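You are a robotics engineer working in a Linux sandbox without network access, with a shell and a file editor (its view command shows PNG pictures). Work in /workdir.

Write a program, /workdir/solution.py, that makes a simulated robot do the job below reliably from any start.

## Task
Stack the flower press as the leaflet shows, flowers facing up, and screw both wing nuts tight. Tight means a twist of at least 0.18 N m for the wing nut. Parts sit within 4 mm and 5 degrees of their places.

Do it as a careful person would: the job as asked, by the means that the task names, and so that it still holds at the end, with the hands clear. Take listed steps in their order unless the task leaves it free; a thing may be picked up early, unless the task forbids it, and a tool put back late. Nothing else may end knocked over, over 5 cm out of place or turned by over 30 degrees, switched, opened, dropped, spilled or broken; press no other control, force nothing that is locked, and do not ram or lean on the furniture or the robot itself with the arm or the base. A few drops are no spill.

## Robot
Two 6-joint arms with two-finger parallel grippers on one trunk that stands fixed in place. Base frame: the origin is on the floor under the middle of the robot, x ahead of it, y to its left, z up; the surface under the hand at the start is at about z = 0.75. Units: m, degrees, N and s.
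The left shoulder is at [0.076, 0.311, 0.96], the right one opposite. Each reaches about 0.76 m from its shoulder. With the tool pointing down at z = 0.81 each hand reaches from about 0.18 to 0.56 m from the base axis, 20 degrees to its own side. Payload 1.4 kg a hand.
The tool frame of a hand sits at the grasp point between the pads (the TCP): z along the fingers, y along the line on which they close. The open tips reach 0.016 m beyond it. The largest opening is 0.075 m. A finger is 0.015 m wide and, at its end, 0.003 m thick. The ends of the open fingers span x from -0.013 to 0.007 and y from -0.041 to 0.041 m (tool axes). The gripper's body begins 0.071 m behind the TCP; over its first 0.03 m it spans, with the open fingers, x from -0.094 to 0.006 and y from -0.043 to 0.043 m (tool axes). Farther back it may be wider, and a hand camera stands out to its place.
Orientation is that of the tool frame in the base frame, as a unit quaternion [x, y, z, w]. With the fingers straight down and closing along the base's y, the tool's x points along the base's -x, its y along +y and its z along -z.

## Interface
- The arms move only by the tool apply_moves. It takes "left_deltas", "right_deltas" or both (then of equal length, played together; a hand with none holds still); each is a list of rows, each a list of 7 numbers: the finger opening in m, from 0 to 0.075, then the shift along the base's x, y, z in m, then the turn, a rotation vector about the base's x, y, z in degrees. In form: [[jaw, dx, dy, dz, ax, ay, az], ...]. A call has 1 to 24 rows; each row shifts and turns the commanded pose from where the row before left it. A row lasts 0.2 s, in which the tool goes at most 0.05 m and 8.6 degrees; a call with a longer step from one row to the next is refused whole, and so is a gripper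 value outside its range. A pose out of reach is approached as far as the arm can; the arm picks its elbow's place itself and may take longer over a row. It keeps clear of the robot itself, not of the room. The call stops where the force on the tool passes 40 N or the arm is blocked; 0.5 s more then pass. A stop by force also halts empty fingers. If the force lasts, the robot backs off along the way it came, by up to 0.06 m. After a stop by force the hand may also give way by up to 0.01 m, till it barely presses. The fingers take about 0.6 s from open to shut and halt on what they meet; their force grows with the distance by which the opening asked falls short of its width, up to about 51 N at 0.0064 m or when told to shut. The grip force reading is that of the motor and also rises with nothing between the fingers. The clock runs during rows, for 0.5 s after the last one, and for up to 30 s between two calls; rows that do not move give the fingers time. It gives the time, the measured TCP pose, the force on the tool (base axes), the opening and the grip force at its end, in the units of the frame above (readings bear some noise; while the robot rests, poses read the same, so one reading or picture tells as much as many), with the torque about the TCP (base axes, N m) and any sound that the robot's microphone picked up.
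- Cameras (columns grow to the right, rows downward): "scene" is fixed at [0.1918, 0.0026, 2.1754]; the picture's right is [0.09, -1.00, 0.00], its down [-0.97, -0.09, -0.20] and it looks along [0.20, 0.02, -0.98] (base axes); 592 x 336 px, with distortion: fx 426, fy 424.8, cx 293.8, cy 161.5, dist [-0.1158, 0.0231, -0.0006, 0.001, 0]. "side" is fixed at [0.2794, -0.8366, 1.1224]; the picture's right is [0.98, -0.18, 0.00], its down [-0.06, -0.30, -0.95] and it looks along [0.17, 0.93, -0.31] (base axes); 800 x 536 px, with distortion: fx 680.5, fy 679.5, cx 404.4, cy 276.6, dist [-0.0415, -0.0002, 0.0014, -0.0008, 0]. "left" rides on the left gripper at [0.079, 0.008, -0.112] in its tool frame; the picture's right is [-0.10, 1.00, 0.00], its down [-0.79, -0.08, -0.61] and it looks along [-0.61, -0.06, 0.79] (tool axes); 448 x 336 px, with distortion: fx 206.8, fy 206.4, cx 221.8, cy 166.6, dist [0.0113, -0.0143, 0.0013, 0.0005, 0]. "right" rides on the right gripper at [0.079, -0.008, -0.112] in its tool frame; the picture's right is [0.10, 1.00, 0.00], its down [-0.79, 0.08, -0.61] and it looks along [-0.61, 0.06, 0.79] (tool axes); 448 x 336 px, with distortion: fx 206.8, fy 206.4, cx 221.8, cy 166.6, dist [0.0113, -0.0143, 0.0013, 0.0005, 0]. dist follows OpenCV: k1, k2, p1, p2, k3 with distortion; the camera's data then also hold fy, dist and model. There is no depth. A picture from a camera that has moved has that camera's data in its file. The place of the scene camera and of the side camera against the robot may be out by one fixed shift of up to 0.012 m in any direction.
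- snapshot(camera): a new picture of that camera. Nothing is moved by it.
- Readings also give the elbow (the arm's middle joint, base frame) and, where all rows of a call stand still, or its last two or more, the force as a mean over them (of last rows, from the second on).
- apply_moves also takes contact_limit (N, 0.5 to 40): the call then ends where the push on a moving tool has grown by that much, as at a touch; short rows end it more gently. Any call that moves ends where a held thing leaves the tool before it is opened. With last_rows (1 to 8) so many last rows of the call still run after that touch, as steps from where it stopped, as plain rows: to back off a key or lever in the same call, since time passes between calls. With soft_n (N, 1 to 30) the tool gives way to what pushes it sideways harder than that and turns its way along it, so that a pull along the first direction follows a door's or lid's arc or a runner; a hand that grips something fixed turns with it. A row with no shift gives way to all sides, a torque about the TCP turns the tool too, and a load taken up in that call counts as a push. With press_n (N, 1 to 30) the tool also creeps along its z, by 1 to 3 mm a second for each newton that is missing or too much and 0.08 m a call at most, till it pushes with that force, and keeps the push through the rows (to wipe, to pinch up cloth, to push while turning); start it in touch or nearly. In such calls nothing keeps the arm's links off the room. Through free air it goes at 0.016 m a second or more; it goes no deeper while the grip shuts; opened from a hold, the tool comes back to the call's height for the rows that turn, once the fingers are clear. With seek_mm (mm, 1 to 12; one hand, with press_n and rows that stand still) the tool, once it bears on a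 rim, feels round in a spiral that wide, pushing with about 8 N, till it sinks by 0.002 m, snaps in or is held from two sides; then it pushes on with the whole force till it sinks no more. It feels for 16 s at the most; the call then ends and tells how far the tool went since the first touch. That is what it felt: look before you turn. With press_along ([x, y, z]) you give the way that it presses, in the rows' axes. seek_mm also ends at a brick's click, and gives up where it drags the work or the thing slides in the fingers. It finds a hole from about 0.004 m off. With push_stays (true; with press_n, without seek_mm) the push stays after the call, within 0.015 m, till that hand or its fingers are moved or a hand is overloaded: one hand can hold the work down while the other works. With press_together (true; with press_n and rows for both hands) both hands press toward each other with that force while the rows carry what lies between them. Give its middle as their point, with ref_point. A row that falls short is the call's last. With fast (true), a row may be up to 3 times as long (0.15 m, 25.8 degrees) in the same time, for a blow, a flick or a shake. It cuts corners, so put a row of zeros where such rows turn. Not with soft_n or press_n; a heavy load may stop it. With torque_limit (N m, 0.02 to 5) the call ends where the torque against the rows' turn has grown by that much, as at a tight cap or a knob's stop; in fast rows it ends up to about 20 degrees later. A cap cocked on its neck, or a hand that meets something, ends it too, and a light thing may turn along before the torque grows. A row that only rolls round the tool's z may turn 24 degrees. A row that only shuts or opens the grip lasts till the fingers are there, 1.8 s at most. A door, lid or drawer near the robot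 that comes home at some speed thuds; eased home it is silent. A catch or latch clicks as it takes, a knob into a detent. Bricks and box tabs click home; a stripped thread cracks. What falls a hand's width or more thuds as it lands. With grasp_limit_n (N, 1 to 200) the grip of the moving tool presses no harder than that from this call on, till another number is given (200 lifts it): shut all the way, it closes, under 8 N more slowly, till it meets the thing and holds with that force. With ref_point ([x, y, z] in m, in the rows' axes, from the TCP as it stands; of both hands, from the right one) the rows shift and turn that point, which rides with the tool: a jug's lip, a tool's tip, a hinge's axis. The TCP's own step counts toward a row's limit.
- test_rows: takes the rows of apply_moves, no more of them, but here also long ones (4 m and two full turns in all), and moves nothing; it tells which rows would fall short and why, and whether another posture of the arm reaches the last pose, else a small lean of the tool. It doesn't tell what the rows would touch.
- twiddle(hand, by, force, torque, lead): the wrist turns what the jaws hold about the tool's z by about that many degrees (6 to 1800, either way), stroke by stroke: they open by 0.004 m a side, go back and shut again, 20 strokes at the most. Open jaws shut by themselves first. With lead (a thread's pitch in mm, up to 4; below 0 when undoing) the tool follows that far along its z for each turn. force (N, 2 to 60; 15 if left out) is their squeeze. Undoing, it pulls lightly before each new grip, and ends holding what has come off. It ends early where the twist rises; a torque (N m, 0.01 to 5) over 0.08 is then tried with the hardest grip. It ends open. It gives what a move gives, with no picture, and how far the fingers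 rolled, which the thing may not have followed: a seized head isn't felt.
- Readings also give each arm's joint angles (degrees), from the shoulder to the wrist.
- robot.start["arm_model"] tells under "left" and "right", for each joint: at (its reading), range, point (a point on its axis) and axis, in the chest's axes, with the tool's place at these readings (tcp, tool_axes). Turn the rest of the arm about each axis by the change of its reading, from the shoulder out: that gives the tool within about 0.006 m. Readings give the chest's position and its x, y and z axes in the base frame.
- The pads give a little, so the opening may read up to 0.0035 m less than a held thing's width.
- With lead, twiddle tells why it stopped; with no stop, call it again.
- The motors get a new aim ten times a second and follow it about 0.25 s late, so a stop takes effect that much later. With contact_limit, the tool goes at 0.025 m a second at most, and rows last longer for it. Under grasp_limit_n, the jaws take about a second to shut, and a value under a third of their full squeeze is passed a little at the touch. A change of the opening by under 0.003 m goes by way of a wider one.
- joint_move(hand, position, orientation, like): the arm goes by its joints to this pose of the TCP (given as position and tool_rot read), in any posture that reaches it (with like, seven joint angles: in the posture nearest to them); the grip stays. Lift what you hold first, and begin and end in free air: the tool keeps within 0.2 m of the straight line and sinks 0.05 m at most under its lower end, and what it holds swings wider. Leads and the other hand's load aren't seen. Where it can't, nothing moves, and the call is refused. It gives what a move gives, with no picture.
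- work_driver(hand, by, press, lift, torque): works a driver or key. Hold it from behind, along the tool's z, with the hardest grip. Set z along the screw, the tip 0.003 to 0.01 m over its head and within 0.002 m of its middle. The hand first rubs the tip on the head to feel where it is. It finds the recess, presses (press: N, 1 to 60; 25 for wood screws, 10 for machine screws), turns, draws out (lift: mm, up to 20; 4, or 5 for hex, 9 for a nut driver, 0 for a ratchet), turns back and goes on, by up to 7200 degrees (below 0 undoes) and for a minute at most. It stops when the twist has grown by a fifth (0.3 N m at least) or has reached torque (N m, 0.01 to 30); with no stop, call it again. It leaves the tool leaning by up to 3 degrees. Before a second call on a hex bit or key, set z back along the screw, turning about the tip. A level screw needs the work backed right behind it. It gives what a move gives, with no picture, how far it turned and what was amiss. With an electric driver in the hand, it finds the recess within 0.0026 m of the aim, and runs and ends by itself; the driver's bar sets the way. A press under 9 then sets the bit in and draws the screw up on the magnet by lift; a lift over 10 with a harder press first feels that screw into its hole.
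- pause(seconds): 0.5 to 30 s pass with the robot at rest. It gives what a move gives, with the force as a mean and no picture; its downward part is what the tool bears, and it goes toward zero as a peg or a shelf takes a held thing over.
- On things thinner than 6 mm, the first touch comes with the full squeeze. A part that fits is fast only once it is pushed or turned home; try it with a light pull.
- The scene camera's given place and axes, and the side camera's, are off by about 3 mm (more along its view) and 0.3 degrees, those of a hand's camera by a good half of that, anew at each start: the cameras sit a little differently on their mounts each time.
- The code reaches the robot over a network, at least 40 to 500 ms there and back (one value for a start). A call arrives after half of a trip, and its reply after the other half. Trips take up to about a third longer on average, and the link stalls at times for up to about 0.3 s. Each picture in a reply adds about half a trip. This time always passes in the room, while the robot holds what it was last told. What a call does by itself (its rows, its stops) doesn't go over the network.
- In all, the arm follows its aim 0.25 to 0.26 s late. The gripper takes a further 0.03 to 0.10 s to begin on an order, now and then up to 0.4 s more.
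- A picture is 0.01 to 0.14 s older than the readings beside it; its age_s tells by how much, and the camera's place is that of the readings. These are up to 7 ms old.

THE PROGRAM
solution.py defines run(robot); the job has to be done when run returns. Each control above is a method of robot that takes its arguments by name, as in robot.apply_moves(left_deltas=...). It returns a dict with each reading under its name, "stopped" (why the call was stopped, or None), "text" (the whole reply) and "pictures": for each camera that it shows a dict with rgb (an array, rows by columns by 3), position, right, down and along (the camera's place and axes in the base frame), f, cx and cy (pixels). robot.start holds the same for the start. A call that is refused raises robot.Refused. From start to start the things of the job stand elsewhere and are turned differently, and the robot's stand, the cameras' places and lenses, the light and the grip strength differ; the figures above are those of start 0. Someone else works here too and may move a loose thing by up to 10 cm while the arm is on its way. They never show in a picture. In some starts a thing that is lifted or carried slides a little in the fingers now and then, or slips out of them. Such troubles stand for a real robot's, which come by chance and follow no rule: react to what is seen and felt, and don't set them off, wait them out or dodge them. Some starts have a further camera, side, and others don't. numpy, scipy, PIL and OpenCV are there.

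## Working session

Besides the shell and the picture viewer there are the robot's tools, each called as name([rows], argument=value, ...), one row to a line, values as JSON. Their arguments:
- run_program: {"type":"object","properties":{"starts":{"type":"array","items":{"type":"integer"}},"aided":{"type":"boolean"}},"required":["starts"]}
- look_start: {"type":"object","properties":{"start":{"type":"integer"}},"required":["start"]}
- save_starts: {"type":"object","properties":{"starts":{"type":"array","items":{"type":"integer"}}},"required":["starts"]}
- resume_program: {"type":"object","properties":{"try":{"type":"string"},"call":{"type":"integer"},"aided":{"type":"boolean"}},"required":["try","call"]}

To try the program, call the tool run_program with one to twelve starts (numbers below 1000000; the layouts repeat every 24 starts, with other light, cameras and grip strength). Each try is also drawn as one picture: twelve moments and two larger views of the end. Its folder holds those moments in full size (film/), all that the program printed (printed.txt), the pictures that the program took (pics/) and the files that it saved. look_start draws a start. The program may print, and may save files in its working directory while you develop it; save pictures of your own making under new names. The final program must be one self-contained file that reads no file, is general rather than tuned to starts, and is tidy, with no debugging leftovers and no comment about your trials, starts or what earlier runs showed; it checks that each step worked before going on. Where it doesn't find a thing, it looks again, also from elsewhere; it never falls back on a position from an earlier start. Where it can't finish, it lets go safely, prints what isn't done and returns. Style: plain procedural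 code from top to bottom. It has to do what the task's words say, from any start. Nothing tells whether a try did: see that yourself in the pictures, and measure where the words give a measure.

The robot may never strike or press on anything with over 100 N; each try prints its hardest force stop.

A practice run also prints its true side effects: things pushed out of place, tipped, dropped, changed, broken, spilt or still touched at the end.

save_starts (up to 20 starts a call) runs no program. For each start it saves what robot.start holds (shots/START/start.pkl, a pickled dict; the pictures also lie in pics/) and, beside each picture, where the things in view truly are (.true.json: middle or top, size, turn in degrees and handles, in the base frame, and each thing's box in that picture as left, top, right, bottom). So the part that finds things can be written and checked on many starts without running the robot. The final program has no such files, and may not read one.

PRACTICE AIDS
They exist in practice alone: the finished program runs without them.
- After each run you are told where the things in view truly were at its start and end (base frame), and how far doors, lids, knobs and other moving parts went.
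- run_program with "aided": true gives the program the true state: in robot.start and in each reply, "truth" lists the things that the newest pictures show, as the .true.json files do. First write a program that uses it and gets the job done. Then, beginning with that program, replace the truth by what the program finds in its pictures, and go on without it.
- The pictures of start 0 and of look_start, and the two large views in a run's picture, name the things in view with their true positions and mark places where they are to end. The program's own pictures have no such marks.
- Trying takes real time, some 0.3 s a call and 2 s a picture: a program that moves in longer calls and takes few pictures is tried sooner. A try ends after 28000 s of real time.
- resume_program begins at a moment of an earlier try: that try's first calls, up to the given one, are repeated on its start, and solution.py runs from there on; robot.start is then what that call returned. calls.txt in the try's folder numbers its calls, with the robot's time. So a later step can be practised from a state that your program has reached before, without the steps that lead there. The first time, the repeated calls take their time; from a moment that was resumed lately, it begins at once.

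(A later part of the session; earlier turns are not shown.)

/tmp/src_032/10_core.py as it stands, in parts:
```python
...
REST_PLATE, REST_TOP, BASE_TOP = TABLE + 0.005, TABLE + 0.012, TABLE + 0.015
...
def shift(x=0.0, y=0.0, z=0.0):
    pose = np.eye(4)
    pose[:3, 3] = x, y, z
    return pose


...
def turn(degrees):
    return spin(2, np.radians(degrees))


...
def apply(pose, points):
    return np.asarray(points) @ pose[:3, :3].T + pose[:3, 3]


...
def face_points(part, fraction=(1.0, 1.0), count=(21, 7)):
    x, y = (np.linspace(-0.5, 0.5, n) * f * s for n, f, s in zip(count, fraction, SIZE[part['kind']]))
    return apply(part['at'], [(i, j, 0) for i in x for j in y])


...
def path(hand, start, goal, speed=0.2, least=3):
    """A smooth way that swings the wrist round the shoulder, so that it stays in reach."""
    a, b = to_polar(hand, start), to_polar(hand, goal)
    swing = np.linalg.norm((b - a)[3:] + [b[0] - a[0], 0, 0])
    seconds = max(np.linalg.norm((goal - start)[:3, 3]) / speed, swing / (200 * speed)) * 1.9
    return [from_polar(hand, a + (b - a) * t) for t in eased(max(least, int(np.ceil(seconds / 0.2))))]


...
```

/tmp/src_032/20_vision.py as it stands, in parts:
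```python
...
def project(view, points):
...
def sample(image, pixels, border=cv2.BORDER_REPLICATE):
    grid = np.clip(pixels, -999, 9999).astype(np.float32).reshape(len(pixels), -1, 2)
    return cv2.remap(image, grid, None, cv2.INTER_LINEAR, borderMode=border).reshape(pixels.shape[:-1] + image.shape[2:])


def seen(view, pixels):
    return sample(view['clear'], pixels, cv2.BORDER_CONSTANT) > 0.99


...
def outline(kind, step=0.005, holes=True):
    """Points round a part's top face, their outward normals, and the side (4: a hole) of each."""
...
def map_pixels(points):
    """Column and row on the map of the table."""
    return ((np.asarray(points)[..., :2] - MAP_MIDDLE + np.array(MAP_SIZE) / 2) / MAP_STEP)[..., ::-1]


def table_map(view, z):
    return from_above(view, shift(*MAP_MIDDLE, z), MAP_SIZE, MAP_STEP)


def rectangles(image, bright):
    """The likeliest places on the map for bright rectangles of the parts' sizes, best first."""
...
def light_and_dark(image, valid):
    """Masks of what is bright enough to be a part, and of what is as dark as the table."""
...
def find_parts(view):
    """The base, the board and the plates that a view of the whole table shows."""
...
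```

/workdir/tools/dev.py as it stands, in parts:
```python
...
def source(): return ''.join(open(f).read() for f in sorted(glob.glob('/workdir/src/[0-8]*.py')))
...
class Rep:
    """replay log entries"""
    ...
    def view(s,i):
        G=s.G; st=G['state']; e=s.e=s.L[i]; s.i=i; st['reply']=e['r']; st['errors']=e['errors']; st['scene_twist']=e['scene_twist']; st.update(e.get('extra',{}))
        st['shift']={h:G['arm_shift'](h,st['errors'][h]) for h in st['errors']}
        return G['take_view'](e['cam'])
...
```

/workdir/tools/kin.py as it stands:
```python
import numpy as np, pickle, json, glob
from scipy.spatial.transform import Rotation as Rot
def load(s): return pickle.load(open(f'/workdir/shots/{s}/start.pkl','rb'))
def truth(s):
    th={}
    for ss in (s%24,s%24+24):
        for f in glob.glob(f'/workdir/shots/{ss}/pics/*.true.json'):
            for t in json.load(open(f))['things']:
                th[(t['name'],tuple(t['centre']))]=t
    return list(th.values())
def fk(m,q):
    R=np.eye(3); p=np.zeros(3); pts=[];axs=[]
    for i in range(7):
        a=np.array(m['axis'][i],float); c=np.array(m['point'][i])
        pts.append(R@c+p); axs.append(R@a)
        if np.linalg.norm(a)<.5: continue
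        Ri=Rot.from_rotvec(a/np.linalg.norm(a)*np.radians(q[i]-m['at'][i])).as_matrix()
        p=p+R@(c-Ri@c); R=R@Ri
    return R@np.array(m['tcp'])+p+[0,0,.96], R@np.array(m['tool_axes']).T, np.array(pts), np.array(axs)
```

run_program(starts=[30,31,32,33,34,35,36,37,38,39,40,41], aided=true)

```text
start 30: the program ran to its end; ended at 1629 s after 754 calls; force stops 0; side effects: none; picture: runs/032_start30/film.png
truly, at the start (base frame, m): press base middle [0.489, 0.057, 0.778], turned -117.0 degrees; corrugated spacer middle [0.266, 0.34, 0.763], turned -89.0 degrees; pink flower blotter middle [0.408, -0.197, 0.763], turned -87.0 degrees; corrugated spacer middle [0.353, 0.341, 0.763], turned -89.0 degrees; yellow flower blotter middle [0.582, -0.19, 0.763], turned -87.0 degrees; corrugated spacer middle [0.44, 0.342, 0.763], turned -89.0 degrees; blue flower blotter middle [0.322, -0.201, 0.763], turned -87.0 degrees; corrugated spacer middle [0.527, 0.342, 0.763], turned -89.0 degrees; press board middle [0.437, -0.179, 0.77], turned -37.0 degrees; washer middle [0.294, 0.03, 0.764], turned -81.0 degrees; washer middle [0.302, -0.021, 0.764], turned -81.0 degrees; wing nut middle [0.625, 0.206, 0.758], turned -14.0 degrees; wing nut middle [0.356, 0.027, 0.758], turned -129.0 degrees; washer rest middle [0.298, 0.004, 0.756], turned -81.0 degrees; drying rest middle [0.452, -0.195, 0.756], turned -87.0 degrees; drying rest middle [0.397, 0.341, 0.756], turned -89.0 degrees
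truly, at the end (base frame, m): press base middle [0.454, 0.042, 0.778], turned -103.0 degrees; corrugated spacer middle [0.452, 0.041, 0.776], turned 76.0 degrees; pink flower blotter middle [0.455, 0.043, 0.769], turned -103.0 degrees; corrugated spacer middle [0.353, 0.341, 0.763], turned -89.0 degrees; yellow flower blotter middle [0.454, 0.043, 0.774], turned -104.0 degrees; corrugated spacer middle [0.452, 0.041, 0.766], turned 77.0 degrees; blue flower blotter middle [0.454, 0.043, 0.779], turned -103.0 degrees; corrugated spacer middle [0.452, 0.041, 0.771], turned 77.0 degrees; press board middle [0.397, -0.446, 0.756], turned -12.0 degrees; washer middle [0.294, 0.03, 0.764], turned -81.0 degrees; washer middle [0.302, -0.021, 0.764], turned -81.0 degrees; wing nut middle [0.625, 0.206, 0.758], turned -14.0 degrees; wing nut middle [0.356, 0.027, 0.758], turned -129.0 degrees; drying rest middle [0.397, 0.341, 0.756], turned -89.0 degrees; drying rest middle [0.452, -0.195, 0.756], turned -87.0 degrees
While stacking the spacer: no spacer is to be seen
While stacking the spacer: no spacer is to be seen
While stacking the spacer: no spacer is to be seen
While stacking the spacer: no spacer is to be seen
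While stacking the spacer: no spacer is to be seen
While stacking the spacer: no spacer is to be seen
While stacking the spacer: no spacer is to be seen
While stacking the spacer: no spacer is to be seen
While stacking the spacer: no spacer is to be seen
Not done: stacking the spacer, checking the spacer, stacking the board, checking the board, putting on a washer, putting on a washer, screwing on a wing nut, screwing on a wing nut, trying a wing nut again, trying a wing nut again

start 31: the program ran to its end; ended at 2282 s after 1179 calls; force stops 0; side effects: none; picture: runs/032_start31/film.png
truly, at the start (base frame, m): press base middle [0.553, 0.0, 0.778], turned 14.0 degrees; corrugated spacer middle [0.405, 0.213, 0.763], turned -88.0 degrees; pink flower blotter middle [0.43, -0.277, 0.763], turned -87.0 degrees; corrugated spacer middle [0.492, 0.216, 0.763], turned -88.0 degrees; yellow flower blotter middle [0.605, -0.27, 0.77], turned -88.0 degrees; corrugated spacer middle [0.579, 0.219, 0.763], turned -88.0 degrees; blue flower blotter middle [0.343, -0.281, 0.763], turned -87.0 degrees; corrugated spacer middle [0.666, 0.222, 0.763], turned -88.0 degrees; press board middle [0.585, -0.356, 0.767], turned -139.0 degrees; washer middle [0.344, 0.001, 0.764], turned -106.0 degrees; washer middle [0.33, -0.05, 0.764], turned -106.0 degrees; wing nut middle [0.291, 0.075, 0.758], turned -31.0 degrees; wing nut middle [0.341, -0.128, 0.758], turned 165.0 degrees; washer rest middle [0.337, -0.024, 0.756], turned -106.0 degrees; drying rest middle [0.535, 0.218, 0.756], turned -88.0 degrees; drying rest middle [0.474, -0.275, 0.756], turned -87.0 degrees
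truly, at the end (base frame, m): press base middle [0.424, -0.043, 0.778], turned 99.0 degrees; corrugated spacer middle [0.424, -0.043, 0.766], turned -81.0 degrees; pink flower blotter middle [0.424, -0.043, 0.769], turned -82.0 degrees; corrugated spacer middle [0.423, -0.044, 0.771], turned -81.0 degrees; yellow flower blotter middle [0.425, -0.043, 0.774], turned -81.0 degrees; corrugated spacer middle [0.423, -0.044, 0.776], turned -81.0 degrees; blue flower blotter middle [0.424, -0.042, 0.779], turned -81.0 degrees; corrugated spacer middle [0.424, -0.043, 0.781], turned -82.0 degrees; press board middle [0.424, -0.042, 0.789], turned -82.0 degrees; washer middle [0.411, 0.04, 0.795], turned 166.0 degrees; washer middle [0.438, -0.127, 0.795], turned 12.0 degrees; wing nut middle [0.411, 0.041, 0.805], turned -17.0 degrees; wing nut middle [0.437, -0.127, 0.805], turned 147.0 degrees; washer rest middle [0.337, -0.024, 0.756], turned -106.0 degrees; drying rest middle [0.535, 0.218, 0.756], turned -88.0 degrees; drying rest middle [0.474, -0.275, 0.756], turned -87.0 degrees
A wing nut is tight: the wrist reads 0.75 N m
A wing nut is tight: the wrist reads 0.50 N m
A wing nut is tight: the wrist reads 0.66 N m
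A wing nut is tight: the wrist reads 0.61 N m

start 32: the program ran to its end; ended at 402 s after 207 calls; force stops 0; side effects: none; picture: runs/032_start32/film.png
truly, at the start (base frame, m): press base middle [0.604, 0.035, 0.778], turned -87.0 degrees; corrugated spacer middle [0.407, 0.251, 0.763], turned -85.0 degrees; pink flower blotter middle [0.574, -0.213, 0.763], turned -83.0 degrees; corrugated spacer middle [0.494, 0.259, 0.763], turned -85.0 degrees; yellow flower blotter middle [0.747, -0.192, 0.763], turned -83.0 degrees; corrugated spacer middle [0.58, 0.267, 0.763], turned -85.0 degrees; blue flower blotter middle [0.488, -0.224, 0.763], turned -83.0 degrees; corrugated spacer middle [0.667, 0.276, 0.763], turned -85.0 degrees; press board middle [0.487, -0.209, 0.77], turned -109.0 degrees; washer middle [0.4, 0.104, 0.764], turned -71.0 degrees; washer middle [0.417, 0.055, 0.764], turned -71.0 degrees; wing nut middle [0.745, 0.022, 0.758], turned 161.0 degrees; wing nut middle [0.485, 0.014, 0.758], turned 68.0 degrees; drying rest middle [0.537, 0.263, 0.756], turned -85.0 degrees
truly, at the end (base frame, m): press base middle [0.559, 0.022, 0.778], turned -79.0 degrees; corrugated spacer middle [0.559, 0.022, 0.766], turned -79.0 degrees; pink flower blotter middle [0.574, -0.213, 0.763], turned -83.0 degrees; corrugated spacer middle [0.494, 0.259, 0.763], turned -85.0 degrees; yellow flower blotter middle [0.747, -0.192, 0.763], turned -83.0 degrees; corrugated spacer middle [0.58, 0.267, 0.763], turned -85.0 degrees; blue flower blotter middle [0.488, -0.224, 0.763], turned -82.0 degrees; corrugated spacer middle [0.667, 0.276, 0.763], turned -85.0 degrees; press board middle [0.551, -0.447, 0.756], turned -174.0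 degrees; washer middle [0.4, 0.104, 0.764], turned -71.0 degrees; washer middle [0.417, 0.055, 0.764], turned -71.0 degrees; wing nut middle [0.745, 0.022, 0.758], turned 161.0 degrees; wing nut middle [0.485, 0.014, 0.758], turned 68.0 degrees
While stacking the pink: the pink is out of reach
While stacking the pink: the pink is out of reach
While stacking the pink: the pink is out of reach
While stacking the pink: the pink is out of reach
While stacking the pink: the pink is out of reach
While stacking the pink: the pink is out of reach
While stacking the pink: the pink is out of reach
Not done: stacking the pink, checking the pink, stacking the spacer, checking the spacer, stacking the yellow, checking the yellow, stacking the spacer, checking the spacer, stacking the blue, checking the blue, stacking the spacer, checking the spacer, stacking the board, checking the board, putting on a washer, putting on a washer, screwing on a wing nut, screwing on a wing nut, trying a wing nut again, trying a wing nut again

start 33: the program ran to its end; ended at 2126 s after 1088 calls; force stops 0; side effects: none; picture: runs/032_start33/film.png
truly, at the start (base frame, m): press base middle [0.459, -0.041, 0.778], turned -121.0 degrees; corrugated spacer middle [0.304, 0.209, 0.763], turned -88.0 degrees; pink flower blotter middle [0.417, -0.361, 0.763], turned -85.0 degrees; corrugated spacer middle [0.391, 0.211, 0.763], turned -88.0 degrees; yellow flower blotter middle [0.59, -0.346, 0.773], turned -84.0 degrees; corrugated spacer middle [0.478, 0.214, 0.763], turned -88.0 degrees; blue flower blotter middle [0.33, -0.369, 0.763], turned -85.0 degrees; corrugated spacer middle [0.564, 0.217, 0.763], turned -88.0 degrees; press board middle [0.63, -0.421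, 0.766], turned -8.0 degrees; washer middle [0.31, 0.051, 0.764], turned -89.0 degrees; washer middle [0.311, -0.001, 0.764], turned -89.0 degrees; wing nut middle [0.327, -0.167, 0.758], turned 178.0 degrees; wing nut middle [0.611, 0.042, 0.758], turned -155.0 degrees; washer rest middle [0.311, 0.025, 0.756], turned -89.0 degrees; drying rest middle [0.434, 0.213, 0.756], turned -88.0 degrees; drying rest middle [0.46, -0.357, 0.756], turned -85.0 degrees
truly, at the end (base frame, m): press base middle [0.425, -0.029, 0.778], turned -92.0 degrees; corrugated spacer middle [0.425, -0.029, 0.766], turned -93.0 degrees; pink flower blotter middle [0.425, -0.029, 0.769], turned 87.0 degrees; corrugated spacer middle [0.425, -0.03, 0.771], turned -92.0 degrees; yellow flower blotter middle [0.424, -0.028, 0.774], turned 88.0 degrees; corrugated spacer middle [0.424, -0.03, 0.776], turned -92.0 degrees; blue flower blotter middle [0.425, -0.029, 0.779], turned 87.0 degrees; corrugated spacer middle [0.424, -0.029, 0.781], turned -92.0 degrees; press board middle [0.424, -0.029, 0.789], turned 88.0 degrees; washer middle [0.428, 0.056, 0.795], turned 152.0 degrees; washer middle [0.421, -0.114, 0.795], turned 6.0 degrees; wing nut middle [0.421, -0.114, 0.805], turned 90.0 degrees; wing nut middle [0.428, 0.056, 0.805], turned 161.0 degrees; washer rest middle [0.311, 0.025, 0.756], turned -89.0 degrees; drying rest middle [0.434, 0.213, 0.756], turned -88.0 degrees; flower press leaflet middle [0.755, 0.064, 0.883], turned -113.0 degrees
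A wing nut is tight: the wrist reads 0.76 N m
A wing nut is tight: the wrist reads 0.52 N m
A wing nut is tight: the wrist reads 0.72 N m
A wing nut is tight: the wrist reads 0.53 N m

start 34: the program ran to its end; ended at 345 s after 170 calls; force stops 0; side effects: none; picture: runs/032_start34/film.png
truly, at the start (base frame, m): press base middle [0.6, 0.167, 0.778], turned -95.0 degrees; corrugated spacer middle [0.376, 0.398, 0.763], turned -87.0 degrees; pink flower blotter middle [0.461, -0.094, 0.763], turned -88.0 degrees; corrugated spacer middle [0.462, 0.403, 0.763], turned -87.0 degrees; yellow flower blotter middle [0.635, -0.087, 0.763], turned -88.0 degrees; corrugated spacer middle [0.549, 0.408, 0.763], turned -87.0 degrees; blue flower blotter middle [0.374, -0.097, 0.763], turned -88.0 degrees; corrugated spacer middle [0.636, 0.413, 0.763], turned -87.0 degrees; press board middle [0.44, -0.132, 0.77], turned 94.0 degrees; washer middle [0.38, 0.257, 0.764], turned -116.0 degrees; washer middle [0.357, 0.21, 0.764], turned -116.0 degrees; wing nut middle [0.417, 0.052, 0.758], turned 34.0 degrees; wing nut middle [0.476, 0.09, 0.758], turned 167.0 degrees; washer rest middle [0.369, 0.233, 0.756], turned -116.0 degrees; drying rest middle [0.506, 0.405, 0.756], turned -87.0 degrees; drying rest middle [0.505, -0.092, 0.756], turned -88.0 degrees
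truly, at the end (base frame, m): press base middle [0.429, 0.173, 0.778], turned -131.0 degrees; corrugated spacer middle [0.376, 0.398, 0.763], turned -87.0 degrees; pink flower blotter middle [0.462, -0.094, 0.763], turned -88.0 degrees; corrugated spacer middle [0.462, 0.403, 0.763], turned -87.0 degrees; yellow flower blotter middle [0.635, -0.087, 0.763], turned -88.0 degrees; corrugated spacer middle [0.549, 0.408, 0.763], turned -87.0 degrees; blue flower blotter middle [0.374, -0.097, 0.763], turned -88.0 degrees; corrugated spacer middle [0.636, 0.413, 0.763], turned -87.0 degrees; press board middle [0.458, -0.374, 0.756], turned 0.0 degrees; washer middle [0.38, 0.257, 0.764], turned -116.0 degrees; washer middle [0.357, 0.21, 0.764], turned -116.0 degrees; wing nut middle [0.417, 0.052, 0.758], turned 34.0 degrees; wing nut middle [0.476, 0.09, 0.758], turned 167.0 degrees; washer rest middle [0.369, 0.233, 0.756], turned -116.0 degrees; drying rest middle [0.506, 0.405, 0.756], turned -87.0 degrees
While stacking the spacer: the spacer is out of reach
While stacking the spacer: the spacer is out of reach
While stacking the spacer: the spacer is out of reach
While stacking the spacer: the spacer is out of reach
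While stacking the spacer: the spacer is out of reach
While stacking the spacer: the spacer is out of reach
While stacking the spacer: the spacer is out of reach
Not done: stacking the spacer, checking the spacer, stacking the pink, checking the pink, stacking the spacer, checking the spacer, stacking the yellow, checking the yellow, stacking the spacer, checking the spacer, stacking the blue, checking the blue, stacking the spacer, checking the spacer, stacking the board, checking the board, putting on a washer, putting on a washer, screwing on a wing nut, screwing on a wing nut, trying a wing nut again, trying a wing nut again

start 35: the program ran to its end; ended at 2522 s after 1122 calls; force stops 1, the hardest at 40 N; side effects: none; picture: runs/032_start35/film.png
truly, at the start (base frame, m): press base middle [0.505, -0.027, 0.778], turned 92.0 degrees; corrugated spacer middle [0.4, 0.239, 0.763], turned -81.0 degrees; pink flower blotter middle [0.466, -0.346, 0.763], turned -106.0 degrees; corrugated spacer middle [0.486, 0.252, 0.763], turned -81.0 degrees; yellow flower blotter middle [0.633, -0.395, 0.763], turned -106.0 degrees; corrugated spacer middle [0.572, 0.265, 0.763], turned -81.0 degrees; blue flower blotter middle [0.382, -0.322, 0.763], turned -106.0 degrees; corrugated spacer middle [0.658, 0.278, 0.763], turned -81.0 degrees; press board middle [0.521, -0.403, 0.77], turned -29.0 degrees; washer middle [0.381, -0.123, 0.764], turned -114.0 degrees; washer middle [0.359, -0.17, 0.764], turned -114.0 degrees; wing nut middle [0.623, 0.067, 0.758], turned -72.0 degrees; wing nut middle [0.416, -0.055, 0.758], turned 149.0 degrees; washer rest middle [0.37, -0.146, 0.756], turned -114.0 degrees; drying rest middle [0.508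, -0.358, 0.756], turned -106.0 degrees; drying rest middle [0.529, 0.258, 0.756], turned -81.0 degrees
truly, at the end (base frame, m): press base middle [0.318, 0.023, 0.778], turned 91.0 degrees; corrugated spacer middle [0.318, 0.022, 0.766], turned -90.0 degrees; pink flower blotter middle [0.318, 0.023, 0.769], turned -90.0 degrees; corrugated spacer middle [0.317, 0.022, 0.771], turned -90.0 degrees; yellow flower blotter middle [0.319, 0.024, 0.774], turned -89.0 degrees; corrugated spacer middle [0.319, 0.022, 0.776], turned -89.0 degrees; blue flower blotter middle [0.319, 0.023, 0.779], turned -89.0 degrees; corrugated spacer middle [0.317, 0.022, 0.781], turned -89.0 degrees; press board middle [0.318, 0.022, 0.789], turned 90.0 degrees; washer middle [0.319, -0.062, 0.795], turned 5.0 degrees; washer middle [0.317, 0.107, 0.796], turned -121.0 degrees; wing nut middle [0.61, 0.067, 0.758], turned -73.0 degrees; wing nut middle [0.319, -0.062, 0.805], turned -108.0 degrees; drying rest middle [0.529, 0.258, 0.756], turned -81.0 degrees; flower press leaflet middle [0.821, -0.039, 0.883], turned -92.0 degrees; washer rest middle [0.37, -0.146, 0.756], turned -114.0 degrees
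While checking the spacer: the spacer does not lie flat on the stack
A wing nut is tight: the wrist reads 0.52 N m
While screwing on a wing nut: the fingers do not touch at the height they should
While screwing on a wing nut: the fingers do not touch at the height they should
While screwing on a wing nut: the fingers do not touch at the height they should
While laying down the nut: the fingers do not touch at the height they should
While screwing on a wing nut: the fingers do not touch at the height they should
While laying down the nut: the fingers do not touch at the height they should
While screwing on a wing nut: the fingers do not touch at the height they should
While screwing on a wing nut: the fingers do not touch at the height they should
While screwing on a wing nut: the fingers do not touch at the height they should
Not done: screwing on a wing nut, trying a wing nut again, trying a wing nut again

start 36: the program ran to its end; ended at 3555 s after 1553 calls; force stops 0; side effects: none; picture: runs/032_start36/film.png
truly, at the start (base frame, m): press base middle [0.514, 0.024, 0.778], turned -126.0 degrees; corrugated spacer middle [0.38, 0.368, 0.763], turned -95.0 degrees; pink flower blotter middle [0.457, -0.244, 0.763], turned -81.0 degrees; corrugated spacer middle [0.466, 0.36, 0.763], turned -95.0 degrees; yellow flower blotter middle [0.629, -0.218, 0.763], turned -81.0 degrees; corrugated spacer middle [0.553, 0.351, 0.763], turned -95.0 degrees; blue flower blotter middle [0.371, -0.257, 0.763], turned -81.0 degrees; corrugated spacer middle [0.639, 0.343, 0.763], turned -95.0 degrees; press board middle [0.607, -0.267, 0.77], turned -7.0 degrees; washer middle [0.345, 0.034, 0.764], turned -64.0 degrees; washer middle [0.368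, -0.013, 0.764], turned -64.0 degrees; wing nut middle [0.679, -0.012, 0.758], turned -81.0 degrees; wing nut middle [0.626, 0.173, 0.758], turned -134.0 degrees; washer rest middle [0.357, 0.011, 0.756], turned -64.0 degrees; drying rest middle [0.5, -0.238, 0.756], turned -81.0 degrees; drying rest middle [0.51, 0.355, 0.756], turned -95.0 degrees
truly, at the end (base frame, m): press base middle [0.431, -0.013, 0.778], turned -81.0 degrees; corrugated spacer middle [0.43, -0.014, 0.766], turned 99.0 degrees; pink flower blotter middle [0.431, -0.013, 0.769], turned -81.0 degrees; corrugated spacer middle [0.43, -0.013, 0.771], turned 99.0 degrees; yellow flower blotter middle [0.431, -0.012, 0.774], turned -81.0 degrees; corrugated spacer middle [0.43, -0.014, 0.776], turned 98.0 degrees; blue flower blotter middle [0.431, -0.012, 0.779], turned -81.0 degrees; corrugated spacer middle [0.43, -0.014, 0.781], turned 99.0 degrees; press board middle [0.43, -0.013, 0.789], turned 98.0 degrees; washer middle [0.419, 0.071, 0.796], turned 169.0 degrees; washer middle [0.443, -0.097, 0.795], turned 14.0 degrees; wing nut middle [0.679, -0.032, 0.757], turned -60.0 degrees; wing nut middle [0.443, -0.097, 0.805], turned 150.0 degrees; drying rest middle [0.5, -0.238, 0.756], turned -81.0 degrees; drying rest middle [0.509, 0.355, 0.756], turned -95.0 degrees
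While screwing on a wing nut: the fingers missed the nut
While screwing on a wing nut: the fingers do not touch at the height they should
A wing nut is tight: the wrist reads 0.66 N m
While screwing on a wing nut: no loose nut is to be seen
While screwing on a wing nut: no loose nut is to be seen
While screwing on a wing nut: no loose nut is to be seen
While screwing on a wing nut: no loose nut is to be seen
While screwing on a wing nut: no loose nut is to be seen

start 37: the program ran to its end; ended at 1582 s after 653 calls; force stops 0; side effects: none; picture: runs/032_start37/film.png
truly, at the start (base frame, m): press base middle [0.634, -0.024, 0.778], turned -79.0 degrees; corrugated spacer middle [0.441, 0.224, 0.763], turned -81.0 degrees; pink flower blotter middle [0.614, -0.33, 0.763], turned -111.0 degrees; corrugated spacer middle [0.527, 0.237, 0.763], turned -81.0 degrees; yellow flower blotter middle [0.777, -0.392, 0.763], turned -111.0 degrees; corrugated spacer middle [0.613, 0.25, 0.763], turned -81.0 degrees; blue flower blotter middle [0.533, -0.299, 0.77], turned -111.0 degrees; corrugated spacer middle [0.699, 0.263, 0.763], turned -81.0 degrees; press board middle [0.532, -0.368, 0.769], turned 56.0 degrees; washer middle [0.444, 0.031, 0.764], turned -117.0 degrees; washer middle [0.421, -0.016, 0.764], turned -117.0 degrees; wing nut middle [0.516, -0.087, 0.758], turned -30.0 degrees; wing nut middle [0.498, -0.147, 0.758], turned 64.0 degrees; washer rest middle [0.433, 0.007, 0.756], turned -117.0 degrees; drying rest middle [0.57, 0.243, 0.756], turned -81.0 degrees
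truly, at the end (base frame, m): press base middle [0.418, -0.171, 0.778], turned -91.0 degrees; corrugated spacer middle [0.418, -0.172, 0.766], turned -91.0 degrees; pink flower blotter middle [0.419, -0.171, 0.769], turned -91.0 degrees; corrugated spacer middle [0.418, -0.171, 0.771], turned -90.0 degrees; yellow flower blotter middle [0.757, -0.382, 0.763], turned -111.0 degrees; corrugated spacer middle [0.613, 0.25, 0.763], turned -81.0 degrees; blue flower blotter middle [0.533, -0.299, 0.763], turned -111.0 degrees; corrugated spacer middle [0.699, 0.263, 0.763], turned -81.0 degrees; press board middle [0.55, -0.533, 0.756], turned 18.0 degrees; washer middle [0.444, 0.031, 0.764], turned -117.0 degrees; washer middle [0.421, -0.016, 0.764], turned -117.0 degrees; wing nut middle [0.516, -0.087, 0.758], turned -30.0 degrees; wing nut middle [0.498, -0.147, 0.758], turned 64.0 degrees; drying rest middle [0.655, -0.345, 0.756], turned -111.0 degrees; washer rest middle [0.433, 0.007, 0.756], turned -117.0 degrees
While clearing the blotters: the board is not where it was seen
While stacking the yellow: the yellow is out of reach
While stacking the yellow: the yellow is out of reach
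While stacking the yellow: the yellow is out of reach
While stacking the yellow: the yellow is out of reach
While stacking the yellow: the yellow is out of reach
While stacking the yellow: the yellow is out of reach
While stacking the yellow: the yellow is out of reach
Not done: stacking the yellow, checking the yellow, stacking the spacer, checking the spacer, stacking the blue, checking the blue, stacking the spacer, checking the spacer, stacking the board, checking the board, putting on a washer, putting on a washer, screwing on a wing nut, screwing on a wing nut, trying a wing nut again, trying a wing nut again

start 38: the program ran to its end; ended at 1543 s after 651 calls; force stops 0; side effects: none; picture: runs/032_start38/film.png
truly, at the start (base frame, m): press base middle [0.589, -0.072, 0.778], turned -172.0 degrees; corrugated spacer middle [0.455, 0.238, 0.763], turned -111.0 degrees; pink flower blotter middle [0.552, -0.34, 0.763], turned -106.0 degrees; corrugated spacer middle [0.536, 0.206, 0.763], turned -111.0 degrees; yellow flower blotter middle [0.719, -0.388, 0.763], turned -106.0 degrees; corrugated spacer middle [0.617, 0.175, 0.763], turned -111.0 degrees; blue flower blotter middle [0.468, -0.316, 0.763], turned -106.0 degrees; corrugated spacer middle [0.698, 0.143, 0.763], turned -111.0 degrees; press board middle [0.498, -0.387, 0.77], turned -18.0 degrees; washer middle [0.419, 0.026, 0.764], turned -101.0 degrees; washer middle [0.409, -0.025, 0.764], turned -101.0 degrees; wing nut middle [0.648, -0.186, 0.758], turned -119.0 degrees; wing nut middle [0.38, -0.121, 0.758], turned 124.0 degrees; washer rest middle [0.414, 0.0, 0.756], turned -101.0 degrees; drying rest middle [0.594, -0.352, 0.756], turned -106.0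 degrees; drying rest middle [0.576, 0.191, 0.756], turned -111.0 degrees
truly, at the end (base frame, m): press base middle [0.481, -0.023, 0.778], turned -96.0 degrees; corrugated spacer middle [0.48, -0.023, 0.766], turned 84.0 degrees; pink flower blotter middle [0.48, -0.023, 0.769], turned -96.0 degrees; corrugated spacer middle [0.481, -0.023, 0.771], turned 83.0 degrees; yellow flower blotter middle [0.727, -0.387, 0.763], turned -107.0 degrees; corrugated spacer middle [0.617, 0.175, 0.763], turned -111.0 degrees; blue flower blotter middle [0.468, -0.316, 0.763], turned -106.0 degrees; corrugated spacer middle [0.698, 0.143, 0.763], turned -111.0 degrees; press board middle [0.509, -0.507, 0.756], turned -18.0 degrees; washer middle [0.419, 0.026, 0.764], turned -101.0 degrees; washer middle [0.409, -0.025, 0.764], turned -101.0 degrees; wing nut middle [0.648, -0.186, 0.758], turned -119.0 degrees; wing nut middle [0.38, -0.121, 0.758], turned 124.0 degrees; drying rest middle [0.594, -0.352, 0.756], turned -106.0 degrees; washer rest middle [0.414, 0.0, 0.756], turned -101.0 degrees; flower press leaflet middle [0.899, -0.169, 0.883], turned -94.0 degrees
While stacking the yellow: the yellow is out of reach
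While stacking the yellow: the yellow is out of reach
While stacking the yellow: the yellow is out of reach
While stacking the yellow: the yellow is out of reach
While stacking the yellow: the yellow is out of reach
While stacking the yellow: the yellow is out of reach
While stacking the yellow: the yellow is out of reach
Not done: stacking the yellow, checking the yellow, stacking the spacer, checking the spacer, stacking the blue, checking the blue, stacking the spacer, checking the spacer, stacking the board, checking the board, putting on a washer, putting on a washer, screwing on a wing nut, screwing on a wing nut, trying a wing nut again, trying a wing nut again

start 39: the program ran to its end; ended at 2292 s after 1117 calls; force stops 0; side effects: none; picture: runs/032_start39/film.png
truly, at the start (base frame, m): press base middle [0.551, 0.012, 0.778], turned -7.0 degrees; corrugated spacer middle [0.392, 0.217, 0.763], turned -73.0 degrees; pink flower blotter middle [0.47, -0.358, 0.773], turned -91.0 degrees; corrugated spacer middle [0.475, 0.242, 0.763], turned -73.0 degrees; yellow flower blotter middle [0.643, -0.363, 0.773], turned -92.0 degrees; corrugated spacer middle [0.558, 0.267, 0.763], turned -73.0 degrees; blue flower blotter middle [0.383, -0.355, 0.763], turned -92.0 degrees; corrugated spacer middle [0.642, 0.292, 0.763], turned -73.0 degrees; press board middle [0.582, -0.277, 0.765], turned 11.0 degrees; washer middle [0.477, -0.132, 0.764], turned -101.0 degrees; washer middle [0.467, -0.183, 0.764], turned -101.0 degrees; wing nut middle [0.389, -0.092, 0.758], turned -6.0 degrees; wing nut middle [0.677, -0.09, 0.758], turned 37.0 degrees; drying rest middle [0.513, -0.36, 0.756], turned -92.0 degrees; drying rest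 middle [0.517, 0.255, 0.756], turned -73.0 degrees
truly, at the end (base frame, m): press base middle [0.489, 0.005, 0.778], turned -98.0 degrees; corrugated spacer middle [0.489, 0.004, 0.766], turned -98.0 degrees; pink flower blotter middle [0.49, 0.005, 0.769], turned 82.0 degrees; corrugated spacer middle [0.488, 0.005, 0.771], turned -98.0 degrees; yellow flower blotter middle [0.49, 0.005, 0.774], turned 82.0 degrees; corrugated spacer middle [0.489, 0.004, 0.776], turned -98.0 degrees; blue flower blotter middle [0.49, 0.005, 0.779], turned 82.0 degrees; corrugated spacer middle [0.488, 0.005, 0.781], turned -98.0 degrees; press board middle [0.489, 0.005, 0.789], turned 82.0 degrees; washer middle [0.478, -0.079, 0.795], turned -25.0 degrees; washer middle [0.501, 0.089, 0.795], turned -60.0 degrees; wing nut middle [0.478, -0.079, 0.805], turned 56.0 degrees; wing nut middle [0.501, 0.09, 0.805], turned -2.0 degrees; drying rest middle [0.517, 0.254, 0.756], turned -73.0 degrees; washer rest middle [0.473, -0.157, 0.756], turned -101.0 degrees; flower press leaflet middle [0.827, -0.01, 0.883], turned -91.0 degrees
A wing nut is tight: the wrist reads 0.52 N m
A wing nut is tight: the wrist reads 0.51 N m
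A wing nut is tight: the wrist reads 0.50 N m
A wing nut is tight: the wrist reads 0.54 N m

start 40: the program ran to its end; ended at 2759 s after 1243 calls; force stops 0; side effects: none; picture: runs/032_start40/film.png
truly, at the start (base frame, m): press base middle [0.537, 0.145, 0.778], turned 72.0 degrees; corrugated spacer middle [0.35, 0.425, 0.763], turned -97.0 degrees; pink flower blotter middle [0.498, -0.153, 0.763], turned -91.0 degrees; corrugated spacer middle [0.436, 0.415, 0.763], turned -97.0 degrees; yellow flower blotter middle [0.672, -0.155, 0.769], turned -91.0 degrees; corrugated spacer middle [0.522, 0.404, 0.763], turned -97.0 degrees; blue flower blotter middle [0.411, -0.153, 0.763], turned -91.0 degrees; corrugated spacer middle [0.608, 0.393, 0.763], turned -97.0 degrees; press board middle [0.643, -0.239, 0.767], turned 80.0 degrees; washer middle [0.325, 0.168, 0.764], turned -68.0 degrees; washer middle [0.344, 0.119, 0.764], turned -68.0 degrees; wing nut middle [0.377, 0.014, 0.758], turned 140.0 degrees; wing nut middle [0.358, 0.062, 0.758], turned -146.0 degrees; washer rest middle [0.335, 0.144, 0.756], turned -68.0 degrees; drying rest middle [0.479, 0.409, 0.756], turned -97.0 degrees; drying rest middle [0.542, -0.154, 0.756], turned -91.0 degrees
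truly, at the end (base frame, m): press base middle [0.483, 0.155, 0.778], turned 69.0 degrees; corrugated spacer middle [0.483, 0.154, 0.766], turned 68.0 degrees; pink flower blotter middle [0.484, 0.156, 0.769], turned -112.0 degrees; corrugated spacer middle [0.482, 0.154, 0.771], turned 69.0 degrees; yellow flower blotter middle [0.483, 0.154, 0.774], turned -112.0 degrees; corrugated spacer middle [0.482, 0.154, 0.776], turned 69.0 degrees; blue flower blotter middle [0.484, 0.155, 0.779], turned -112.0 degrees; corrugated spacer middle [0.482, 0.154, 0.781], turned 68.0 degrees; press board middle [0.483, 0.154, 0.789], turned 68.0 degrees; washer middle [0.452, 0.075, 0.795], turned -33.0 degrees; washer middle [0.513, 0.234, 0.795], turned 164.0 degrees; wing nut middle [0.452, 0.075, 0.805], turned 165.0 degrees; wing nut middle [0.514, 0.234, 0.805], turned -164.0 degrees; drying rest middle [0.479, 0.409, 0.756], turned -97.0 degrees; washer rest middle [0.335, 0.144, 0.756], turned -68.0 degrees; flower press leaflet middle [0.817, 0.148, 0.883], turned -89.0 degrees
While stacking the yellow: the right arm was stopped: stopped in row 6 (right hand): the held thing left the tool; the commanded pose is now the measured one
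While screwing on a wing nut: the nut does not go on the bolt
A wing nut is tight: the wrist reads 0.56 N m
A wing nut is tight: the wrist reads 0.53 N m
A wing nut is tight: the wrist reads 0.48 N m
A wing nut is tight: the wrist reads 0.59 N m

start 41: the program ran to its end; ended at 3302 s after 1570 calls; force stops 4, the hardest at 40 N; side effects: pr base is still touched; pr nut0 is still touched; picture: runs/032_start41/film.png
truly, at the start (base frame, m): press base middle [0.437, -0.04, 0.778], turned 42.0 degrees; corrugated spacer middle [0.276, 0.284, 0.763], turned -99.0 degrees; pink flower blotter middle [0.354, -0.303, 0.763], turned -84.0 degrees; corrugated spacer middle [0.362, 0.271, 0.763], turned -99.0 degrees; yellow flower blotter middle [0.527, -0.284, 0.768], turned -83.0 degrees; corrugated spacer middle [0.448, 0.258, 0.763], turned -99.0 degrees; blue flower blotter middle [0.268, -0.312, 0.763], turned -84.0 degrees; corrugated spacer middle [0.534, 0.244, 0.763], turned -99.0 degrees; press board middle [0.477, -0.378, 0.766], turned -95.0 degrees; washer middle [0.253, -0.023, 0.764], turned -103.0 degrees; washer middle [0.242, -0.074, 0.764], turned -103.0 degrees; wing nut middle [0.24, 0.045, 0.758], turned 29.0 degrees; wing nut middle [0.6, -0.236, 0.758], turned 108.0 degrees; washer rest middle [0.247, -0.048, 0.756], turned -103.0 degrees; drying rest middle [0.398, -0.298, 0.756], turned -84.0 degrees; drying rest middle [0.405, 0.264, 0.756], turned -99.0 degrees
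truly, at the end (base frame, m): press base middle [0.389, -0.043, 0.778], turned 61.0 degrees; corrugated spacer middle [0.388, -0.043, 0.766], turned 62.0 degrees; pink flower blotter middle [0.39, -0.043, 0.769], turned 61.0 degrees; corrugated spacer middle [0.389, -0.044, 0.771], turned 61.0 degrees; yellow flower blotter middle [0.39, -0.043, 0.774], turned 61.0 degrees; corrugated spacer middle [0.389, -0.044, 0.776], turned 61.0 degrees; blue flower blotter middle [0.388, -0.044, 0.779], turned 60.0 degrees; corrugated spacer middle [0.388, -0.044, 0.781], turned 62.0 degrees; press board middle [0.388, -0.044, 0.789], turned 62.0 degrees; washer middle [0.429, 0.032, 0.796], turned 128.0 degrees; washer middle [0.348, -0.116, 0.795], turned -7.0 degrees; wing nut middle [0.348, -0.117, 0.805], turned -18.0 degrees; wing nut middle [0.6, -0.236, 0.758], turned 108.0 degrees; washer rest middle [0.247, -0.048, 0.756], turned -103.0 degrees; drying rest middle [0.398, -0.298, 0.756], turned -84.0 degrees; drying rest middle [0.405, 0.264, 0.756], turned -99.0 degrees
While stacking the board: the fingers missed the plate
While screwing on a wing nut: the hand was stopped while tightening
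While screwing on a wing nut: the hand was stopped while tightening
While screwing on a wing nut: the hand was stopped while tightening
While screwing on a wing nut: the hand was stopped while tightening
While screwing on a wing nut: the fingers missed the nut
```

```bash
cd /workdir; for s in 30 32 34 37 38; do echo "== $s"; grep -E "plan|drag|TROUBLE|STOP|RESYNC|checkpoint" runs/032_start$s/say.txt | cut -c1-140 | tail -n 26; done
```

```text
== 30
[111 266s] plan left spacer r 0.383 score 0.0 [90. -0. -0.]
[155 351s] plan right pink r 0.367 score -1.2 [88. 10. -0.]
[200 433s] plan left spacer r 0.470 score 0.0 [90. -0. -0.]
[242 514s] plan right yellow r 0.537 score -3.2 [84. -0. -4.]
[393 847s] plan left spacer r 0.210 score -3.2 [89.  0.  4.]
[435 932s] plan right blue r 0.282 score -1.2 [86. 10. -0.]
[667 1441s] RESYNC ['travel', 'sweep_views', 'loose_parts', 'stack_part']
== 32
[113 268s] plan left spacer r 0.349 score -4.8 [-93.  20.   0.]
[153 338s] plan right pink r 0.522 score -1504.3 [92. -0. -4.]
[161 346s] plan right pink r 0.522 score -1504.3 [92. -0. -4.]
[169 356s] plan right pink r 0.522 score -1504.3 [92. -0. -4.]
[177 365s] plan right pink r 0.522 score -1504.3 [92. -0. -4.]
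[185 374s] plan right pink r 0.522 score -1504.3 [92. -0. -4.]
[193 383s] plan right pink r 0.522 score -1504.3 [92. -0. -4.]
[201 392s] plan right pink r 0.522 score -1504.3 [92. -0. -4.]
== 34
[104 257s] plan left spacer r 0.336 score -1500.0 [82.  0. -0.]
[114 266s] plan left spacer r 0.336 score -1500.0 [82.  0. -0.]
[124 280s] plan left spacer r 0.336 score -1500.0 [82.  0. -0.]
[134 293s] plan left spacer r 0.336 score -1500.0 [82.  0. -0.]
[144 306s] plan left spacer r 0.336 score -1500.0 [82.  0. -0.]
[154 318s] plan left spacer r 0.336 score -1500.0 [82.  0. -0.]
[164 332s] plan left spacer r 0.336 score -1500.0 [82.  0. -0.]
== 37
[462 1104s] plan right yellow r 0.702 score -1000.0 [78. -0. -0.]
[462 1104s] drag yellow [-148.8, 58.8]
[481 1146s] plan right yellow r 0.703 score -1000.0 [78. -0. -0.]
[481 1146s] drag yellow [-148.9, 58.5]
[494 1182s] plan right yellow r 0.703 score -1000.0 [78. -0. -0.]
[494 1182s] drag yellow [-149.0, 58.4]
[507 1217s] plan right yellow r 0.703 score -1000.0 [78. -0. -0.]
[507 1217s] drag yellow [-149.0, 58.2]
[520 1251s] plan right yellow r 0.703 score -1000.0 [78. -0. -0.]
[520 1251s] drag yellow [-149.0, 58.2]
[539 1293s] plan right yellow r 0.703 score -1000.0 [78. -0. -0.]
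[539 1293s] drag yellow [-149.1, 58.1]
[552 1329s] plan right yellow r 0.703 score -1000.0 [78. -0. -0.]
[552 1329s] drag yellow [-149.1, 58.1]
[564 1361s] plan right yellow r 0.703 score -1000.0 [78. -0. -0.]
[564 1361s] drag yellow [-149.2, 57.8]
[577 1396s] plan right yellow r 0.703 score -1000.0 [78. -0. -0.]
[577 1396s] drag yellow [-149.2, 57.7]
[595 1436s] plan right yellow r 0.703 score -1000.0 [79. -0. -0.]
[595 1436s] drag yellow [-149.3, 57.6]
[610 1475s] plan right yellow r 0.703 score -1000.0 [79. -0. -0.]
[610 1475s] drag yellow [-149.3, 57.5]
[624 1511s] plan right yellow r 0.703 score -1000.0 [79. -0. -0.]
[624 1511s] drag yellow [-149.3, 57.6]
[636 1545s] plan right yellow r 0.703 score -1000.0 [79. -0. -0.]
[636 1545s] drag yellow [-149.4, 57.4]
== 38
[458 1064s] drag yellow [-182.5, 52.9]
[478 1106s] plan right yellow r 0.675 score -1001.2 [87. 10. -0.]
[478 1106s] drag yellow [-182.5, 52.7]
[490 1141s] plan right yellow r 0.675 score -1001.2 [87. 10. -0.]
[490 1141s] drag yellow [-182.5, 53.0]
[503 1176s] plan right yellow r 0.674 score -1001.2 [87. 10. -0.]
[503 1176s] drag yellow [-182.4, 53.0]
[515 1209s] plan right yellow r 0.674 score -1001.2 [87. 10. -0.]
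[515 1209s] drag yellow [-182.4, 53.2]
[535 1251s] plan right yellow r 0.674 score -1001.2 [87. 10. -0.]
[535 1251s] drag yellow [-182.3, 53.4]
[548 1288s] plan right yellow r 0.674 score -1001.2 [87. 10. -0.]
[548 1288s] drag yellow [-182.4, 53.3]
[560 1321s] plan right yellow r 0.674 score -1001.2 [87. 10. -0.]
[560 1321s] drag yellow [-182.4, 53.2]
[573 1356s] plan right yellow r 0.673 score -1001.2 [87. 10. -0.]
[573 1356s] drag yellow [-182.3, 53.5]
[593 1398s] plan right yellow r 0.673 score -1001.2 [87. 10. -0.]
[593 1398s] drag yellow [-182.2, 53.8]
[606 1434s] plan right yellow r 0.672 score -1001.2 [87. 10. -0.]
[606 1434s] drag yellow [-182.2, 53.8]
[620 1470s] plan right yellow r 0.672 score -1001.2 [87. 10. -0.]
[620 1470s] drag yellow [-182.2, 53.8]
[634 1507s] plan right yellow r 0.672 score -1001.2 [87. 10. -0.]
[634 1507s] drag yellow [-182.2, 54.0]
[637 1516s] RESYNC ['travel', 'drag', 'drag', 'pull_closer']
```

```bash
cd /workdir && cat tools/pics.py; cat tools/sc1.py; cat tools/calls.py
```

```text
import sys,pickle,numpy as np,cv2
# pics.py run cols scale idx...
run,cols,sc=sys.argv[1],int(sys.argv[2]),float(sys.argv[3]); L=pickle.load(open(f'/workdir/runs/{run}/log.pkl','rb'))['log']
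idx=[]
for a in sys.argv[4:]:
    if ':' in a: idx+=list(range(len(L)))[slice(*[int(x) if x else None for x in a.split(':')])]
    elif a[0]=='c': lo,hi=(a[1:].split('-')*2)[:2]; idx+=[i for i,e in enumerate(L) if int(lo)<=e['call']<=int(hi)]
    else: idx.append(int(a)%len(L))
ims=[]
for i in idx:
    im=cv2.resize(__import__('dev').rgb_of(run,i)[...,::-1],(int(448*sc),int(336*sc)),interpolation=cv2.INTER_CUBIC if sc>1 else cv2.INTER_AREA)
    cv2.putText(im,'%d c%d %s %s'%(i,L[i]['call'],L[i]['cam'][0],L[i]['tag']),(3,im.shape[0]-5),0,.45,(0,255,255),1); ims.append(im)
while len(ims)%cols: ims.append(ims[0]*0)
cv2.imwrite('/workdir/view/a.png',np.vstack([np.hstack(ims[i:i+cols]) for i in range(0,len(ims),cols)]))
import pickle,numpy as np,sys,cv2,json,glob
sys.path.insert(0,'tools'); import dev,kin
exec(dev.source())
def check(name,v,T):
    P=find_parts(v); bad=[]; T=[t for t in T if dev.kind_of(t) in SIZE]; used=set()
    b=[t for t in T if dev.kind_of(t)=='base']; B=[p for p in P if p['kind']=='base']
    off=B[0]['at'][:2,3]-b[0]['centre'][:2] if b and B else np.zeros(2)
    if np.linalg.norm(off)>.025: off*=0
    for p in P:
        m=[i for i,t in enumerate(T) if dev.kind_of(t)==p['kind'] and np.linalg.norm(p['at'][:2,3]-off-t['centre'][:2])<.014 and abs(wrap(yaw_of(p['at'])-t['yaw'],180))<5]
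        used|=set(m)
        if not m: bad.append(('FALSE',p['kind'],p['at'][:2,3].round(3).tolist(),round(float(p['score']),2)))
    for i,t in enumerate(T):
        if i not in used and seen(v,project(v,face_points({'kind':dev.kind_of(t),'at':shift(*t['centre'])@turn(t['yaw'])}))).mean()>.9 and (not b or np.linalg.norm(np.subtract(t['centre'][:2],b[0]['centre'][:2]))>.01 or t is b[0]): bad.append(('miss',dev.kind_of(t)))
    if bad: print(name,bad)
if sys.argv[1]=='starts':
  for s in range(40):
    R=dev.Fake(kin.load(s)); begin(R); T=json.load(open(f'shots/{s}/pics/000_scene.true.json')); T=T if isinstance(T,list) else T.get('things',T)
    check(s,take_view('scene'),T)
else:
  for run in sys.argv[1:]:
    run=run.split('/')[-1]; R=dev.Rep(globals(),run)
    for i,e in enumerate(R.L):
        if e['cam']=='scene' and e['truth'] and e['call']>40: check((run,e['call']),R.view(i),e['truth'])
# calls.py run lo hi : list calls
import sys; sys.path.insert(0,'/workdir/tools')
from dev import *
exec(source())
run,lo,hi=sys.argv[1],int(sys.argv[2]),int(sys.argv[3]); R=Rep(globals(),run)
C=pickle.load(open(f'/workdir/runs/{run}/log.pkl','rb'))['calls']
for c in C:
    if not lo<=c['call']<=hi: continue
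    h='left' if 'left_deltas' in c['k'] else 'right'; state['reply']=c['r']; state['errors']=c['errors']; state['shift']={k:arm_shift(k,state['errors'][k]) for k in SIDE}
    t=tool_at(h); a=true_pose(h,c['cmd'][h]); rows=c['k'].get(h+'_deltas',[])
    print(c['call'],h[0],'/'.join(n for n in c['by'] if n not in('follow','move','f','g','<lambda>'))[:40],len(rows),'tool',(t[:3,3]*1000).round(1),'tipz %.1f'%(1000*apply(t,(0,0,TIP))[2]),'aim-tool',((a-t)[:3,3]*1000).round(1),'yaw %.1f'%yaw_of(t),to_polar(h,t)[4:].round(1),'w %.4f'%width_of(h),'F',c['r'][h+'_wrist_force'],c['r']['stopped'] or '')
```

```bash
cd /workdir && cat > /tmp/g1.py <<'EOF'
import sys; sys.path.insert(0,'/workdir/tools')
from dev import *
exec(source())
R=Rep(globals(),'032_start30'); I=[i for i,e in enumerate(R.L) if e['cam']=='scene']
print([(i,R.L[i]['call']) for i in I])
ims=[]
for i in (I[3],I[11],[i for i in I if R.L[i]['call']>470][0]):
    v=R.view(i); P=find_parts(v); print(i,[(p['kind'],p['at'][:2,3].round(3).tolist(),round(float(p['score']),2),round(float(p['apart']),2)) for p in P])
    image, valid = table_map(v, REST_TOP + 0.003); bright,dark=light_and_dark(image,valid)
    C=rectangles(image,bright)
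    for p in C:
        if np.linalg.norm(p['at'][:2,3]-[.353,.341])<.03:
            local, normals, _ = outline(p['kind'], 0.01, holes=False)
            print('   cand',p['kind'],p['score'],sample(dark.astype(np.float32), map_pixels(apply(p['at'], local + 0.012 * normals))).mean())
im=image[...,::-1].copy(); im[~valid]*=.5; m=np.dstack([bright*255,dark*128,dark*0]).astype(np.uint8)
cv2.imwrite('view/a.png',np.vstack([im.clip(0,255).astype(np.uint8)[::-1,::-1],m[::-1,::-1]]))
EOF
python3 /tmp/g1.py
```

```text
[(0, 3), (1, 5), (22, 53), (28, 67), (32, 87), (33, 88), (34, 89), (37, 111), (54, 155), (74, 200), (91, 242), (109, 284), (123, 329), (124, 330), (138, 375), (139, 376), (162, 435), (180, 476), (193, 515), (194, 516), (207, 555), (208, 556), (221, 595), (222, 596), (235, 635), (236, 636), (249, 676), (250, 677), (263, 716), (264, 717)]
28 [('base', [0.492, 0.057], 1.0, 1.0), ('spacer', [0.528, 0.343], 1.0, 0.95), ('yellow', [0.586, -0.19], 1.0, 0.91), ('blue', [0.325, -0.202], 0.98, 0.86), ('spacer', [0.441, 0.342], 0.98, 0.89), ('board', [0.444, -0.185], 0.89, 0.57)]
109 [('base', [0.456, 0.041], 1.0, 1.0), ('blue', [0.325, -0.202], 1.0, 0.93), ('board', [0.401, -0.447], 1.0, 1.0)]
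180 [('base', [0.456, 0.042], 1.0, 1.0), ('board', [0.401, -0.447], 1.0, 1.0)]
```

View /workdir/view/a.png

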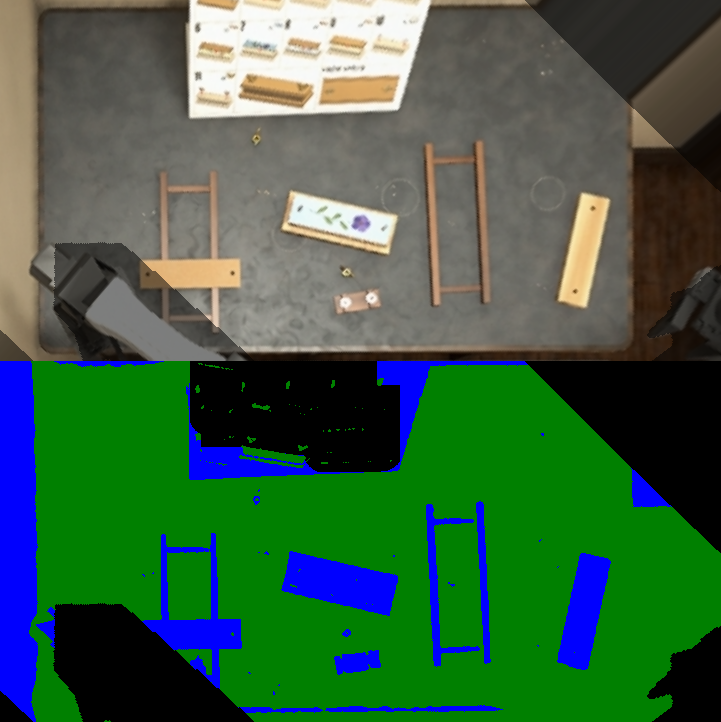

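```bash
cd /workdir && python3 tools/pics.py 032_start30 4 0.7 181:193; cat > /tmp/g2.py <<'EOF'
import sys; sys.path.insert(0,'/workdir/tools')
from dev import *
exec(source())
R=Rep(globals(),'032_start30')
for i in range(181,193):
    v=R.view(i); print(i,[(p['kind'],p['at'][:2,3].round(3).tolist(),round(float(p['score']),2),round(float(p['apart']),2)) for p in find_parts(v)], seen(v,project(v,face_points({'kind':'spacer','at':shift(.353,.341,.765)@turn(-89)}))).mean().round(2))
EOF
python3 /tmp/g2.py
```

```text
181 [('base', [0.454, 0.041], 0.98, 0.98)] 0.0
182 [] 0.0
183 [('base', [0.455, 0.042], 0.85, 0.84)] 0.1
184 [] 0.0
185 [('base', [0.454, 0.042], 0.95, 0.93)] 0.74
186 [] 0.0
187 [] 0.0
188 [] 0.0
189 [] 0.24
190 [] 0.0
191 [] 0.0
192 [] 0.0
```

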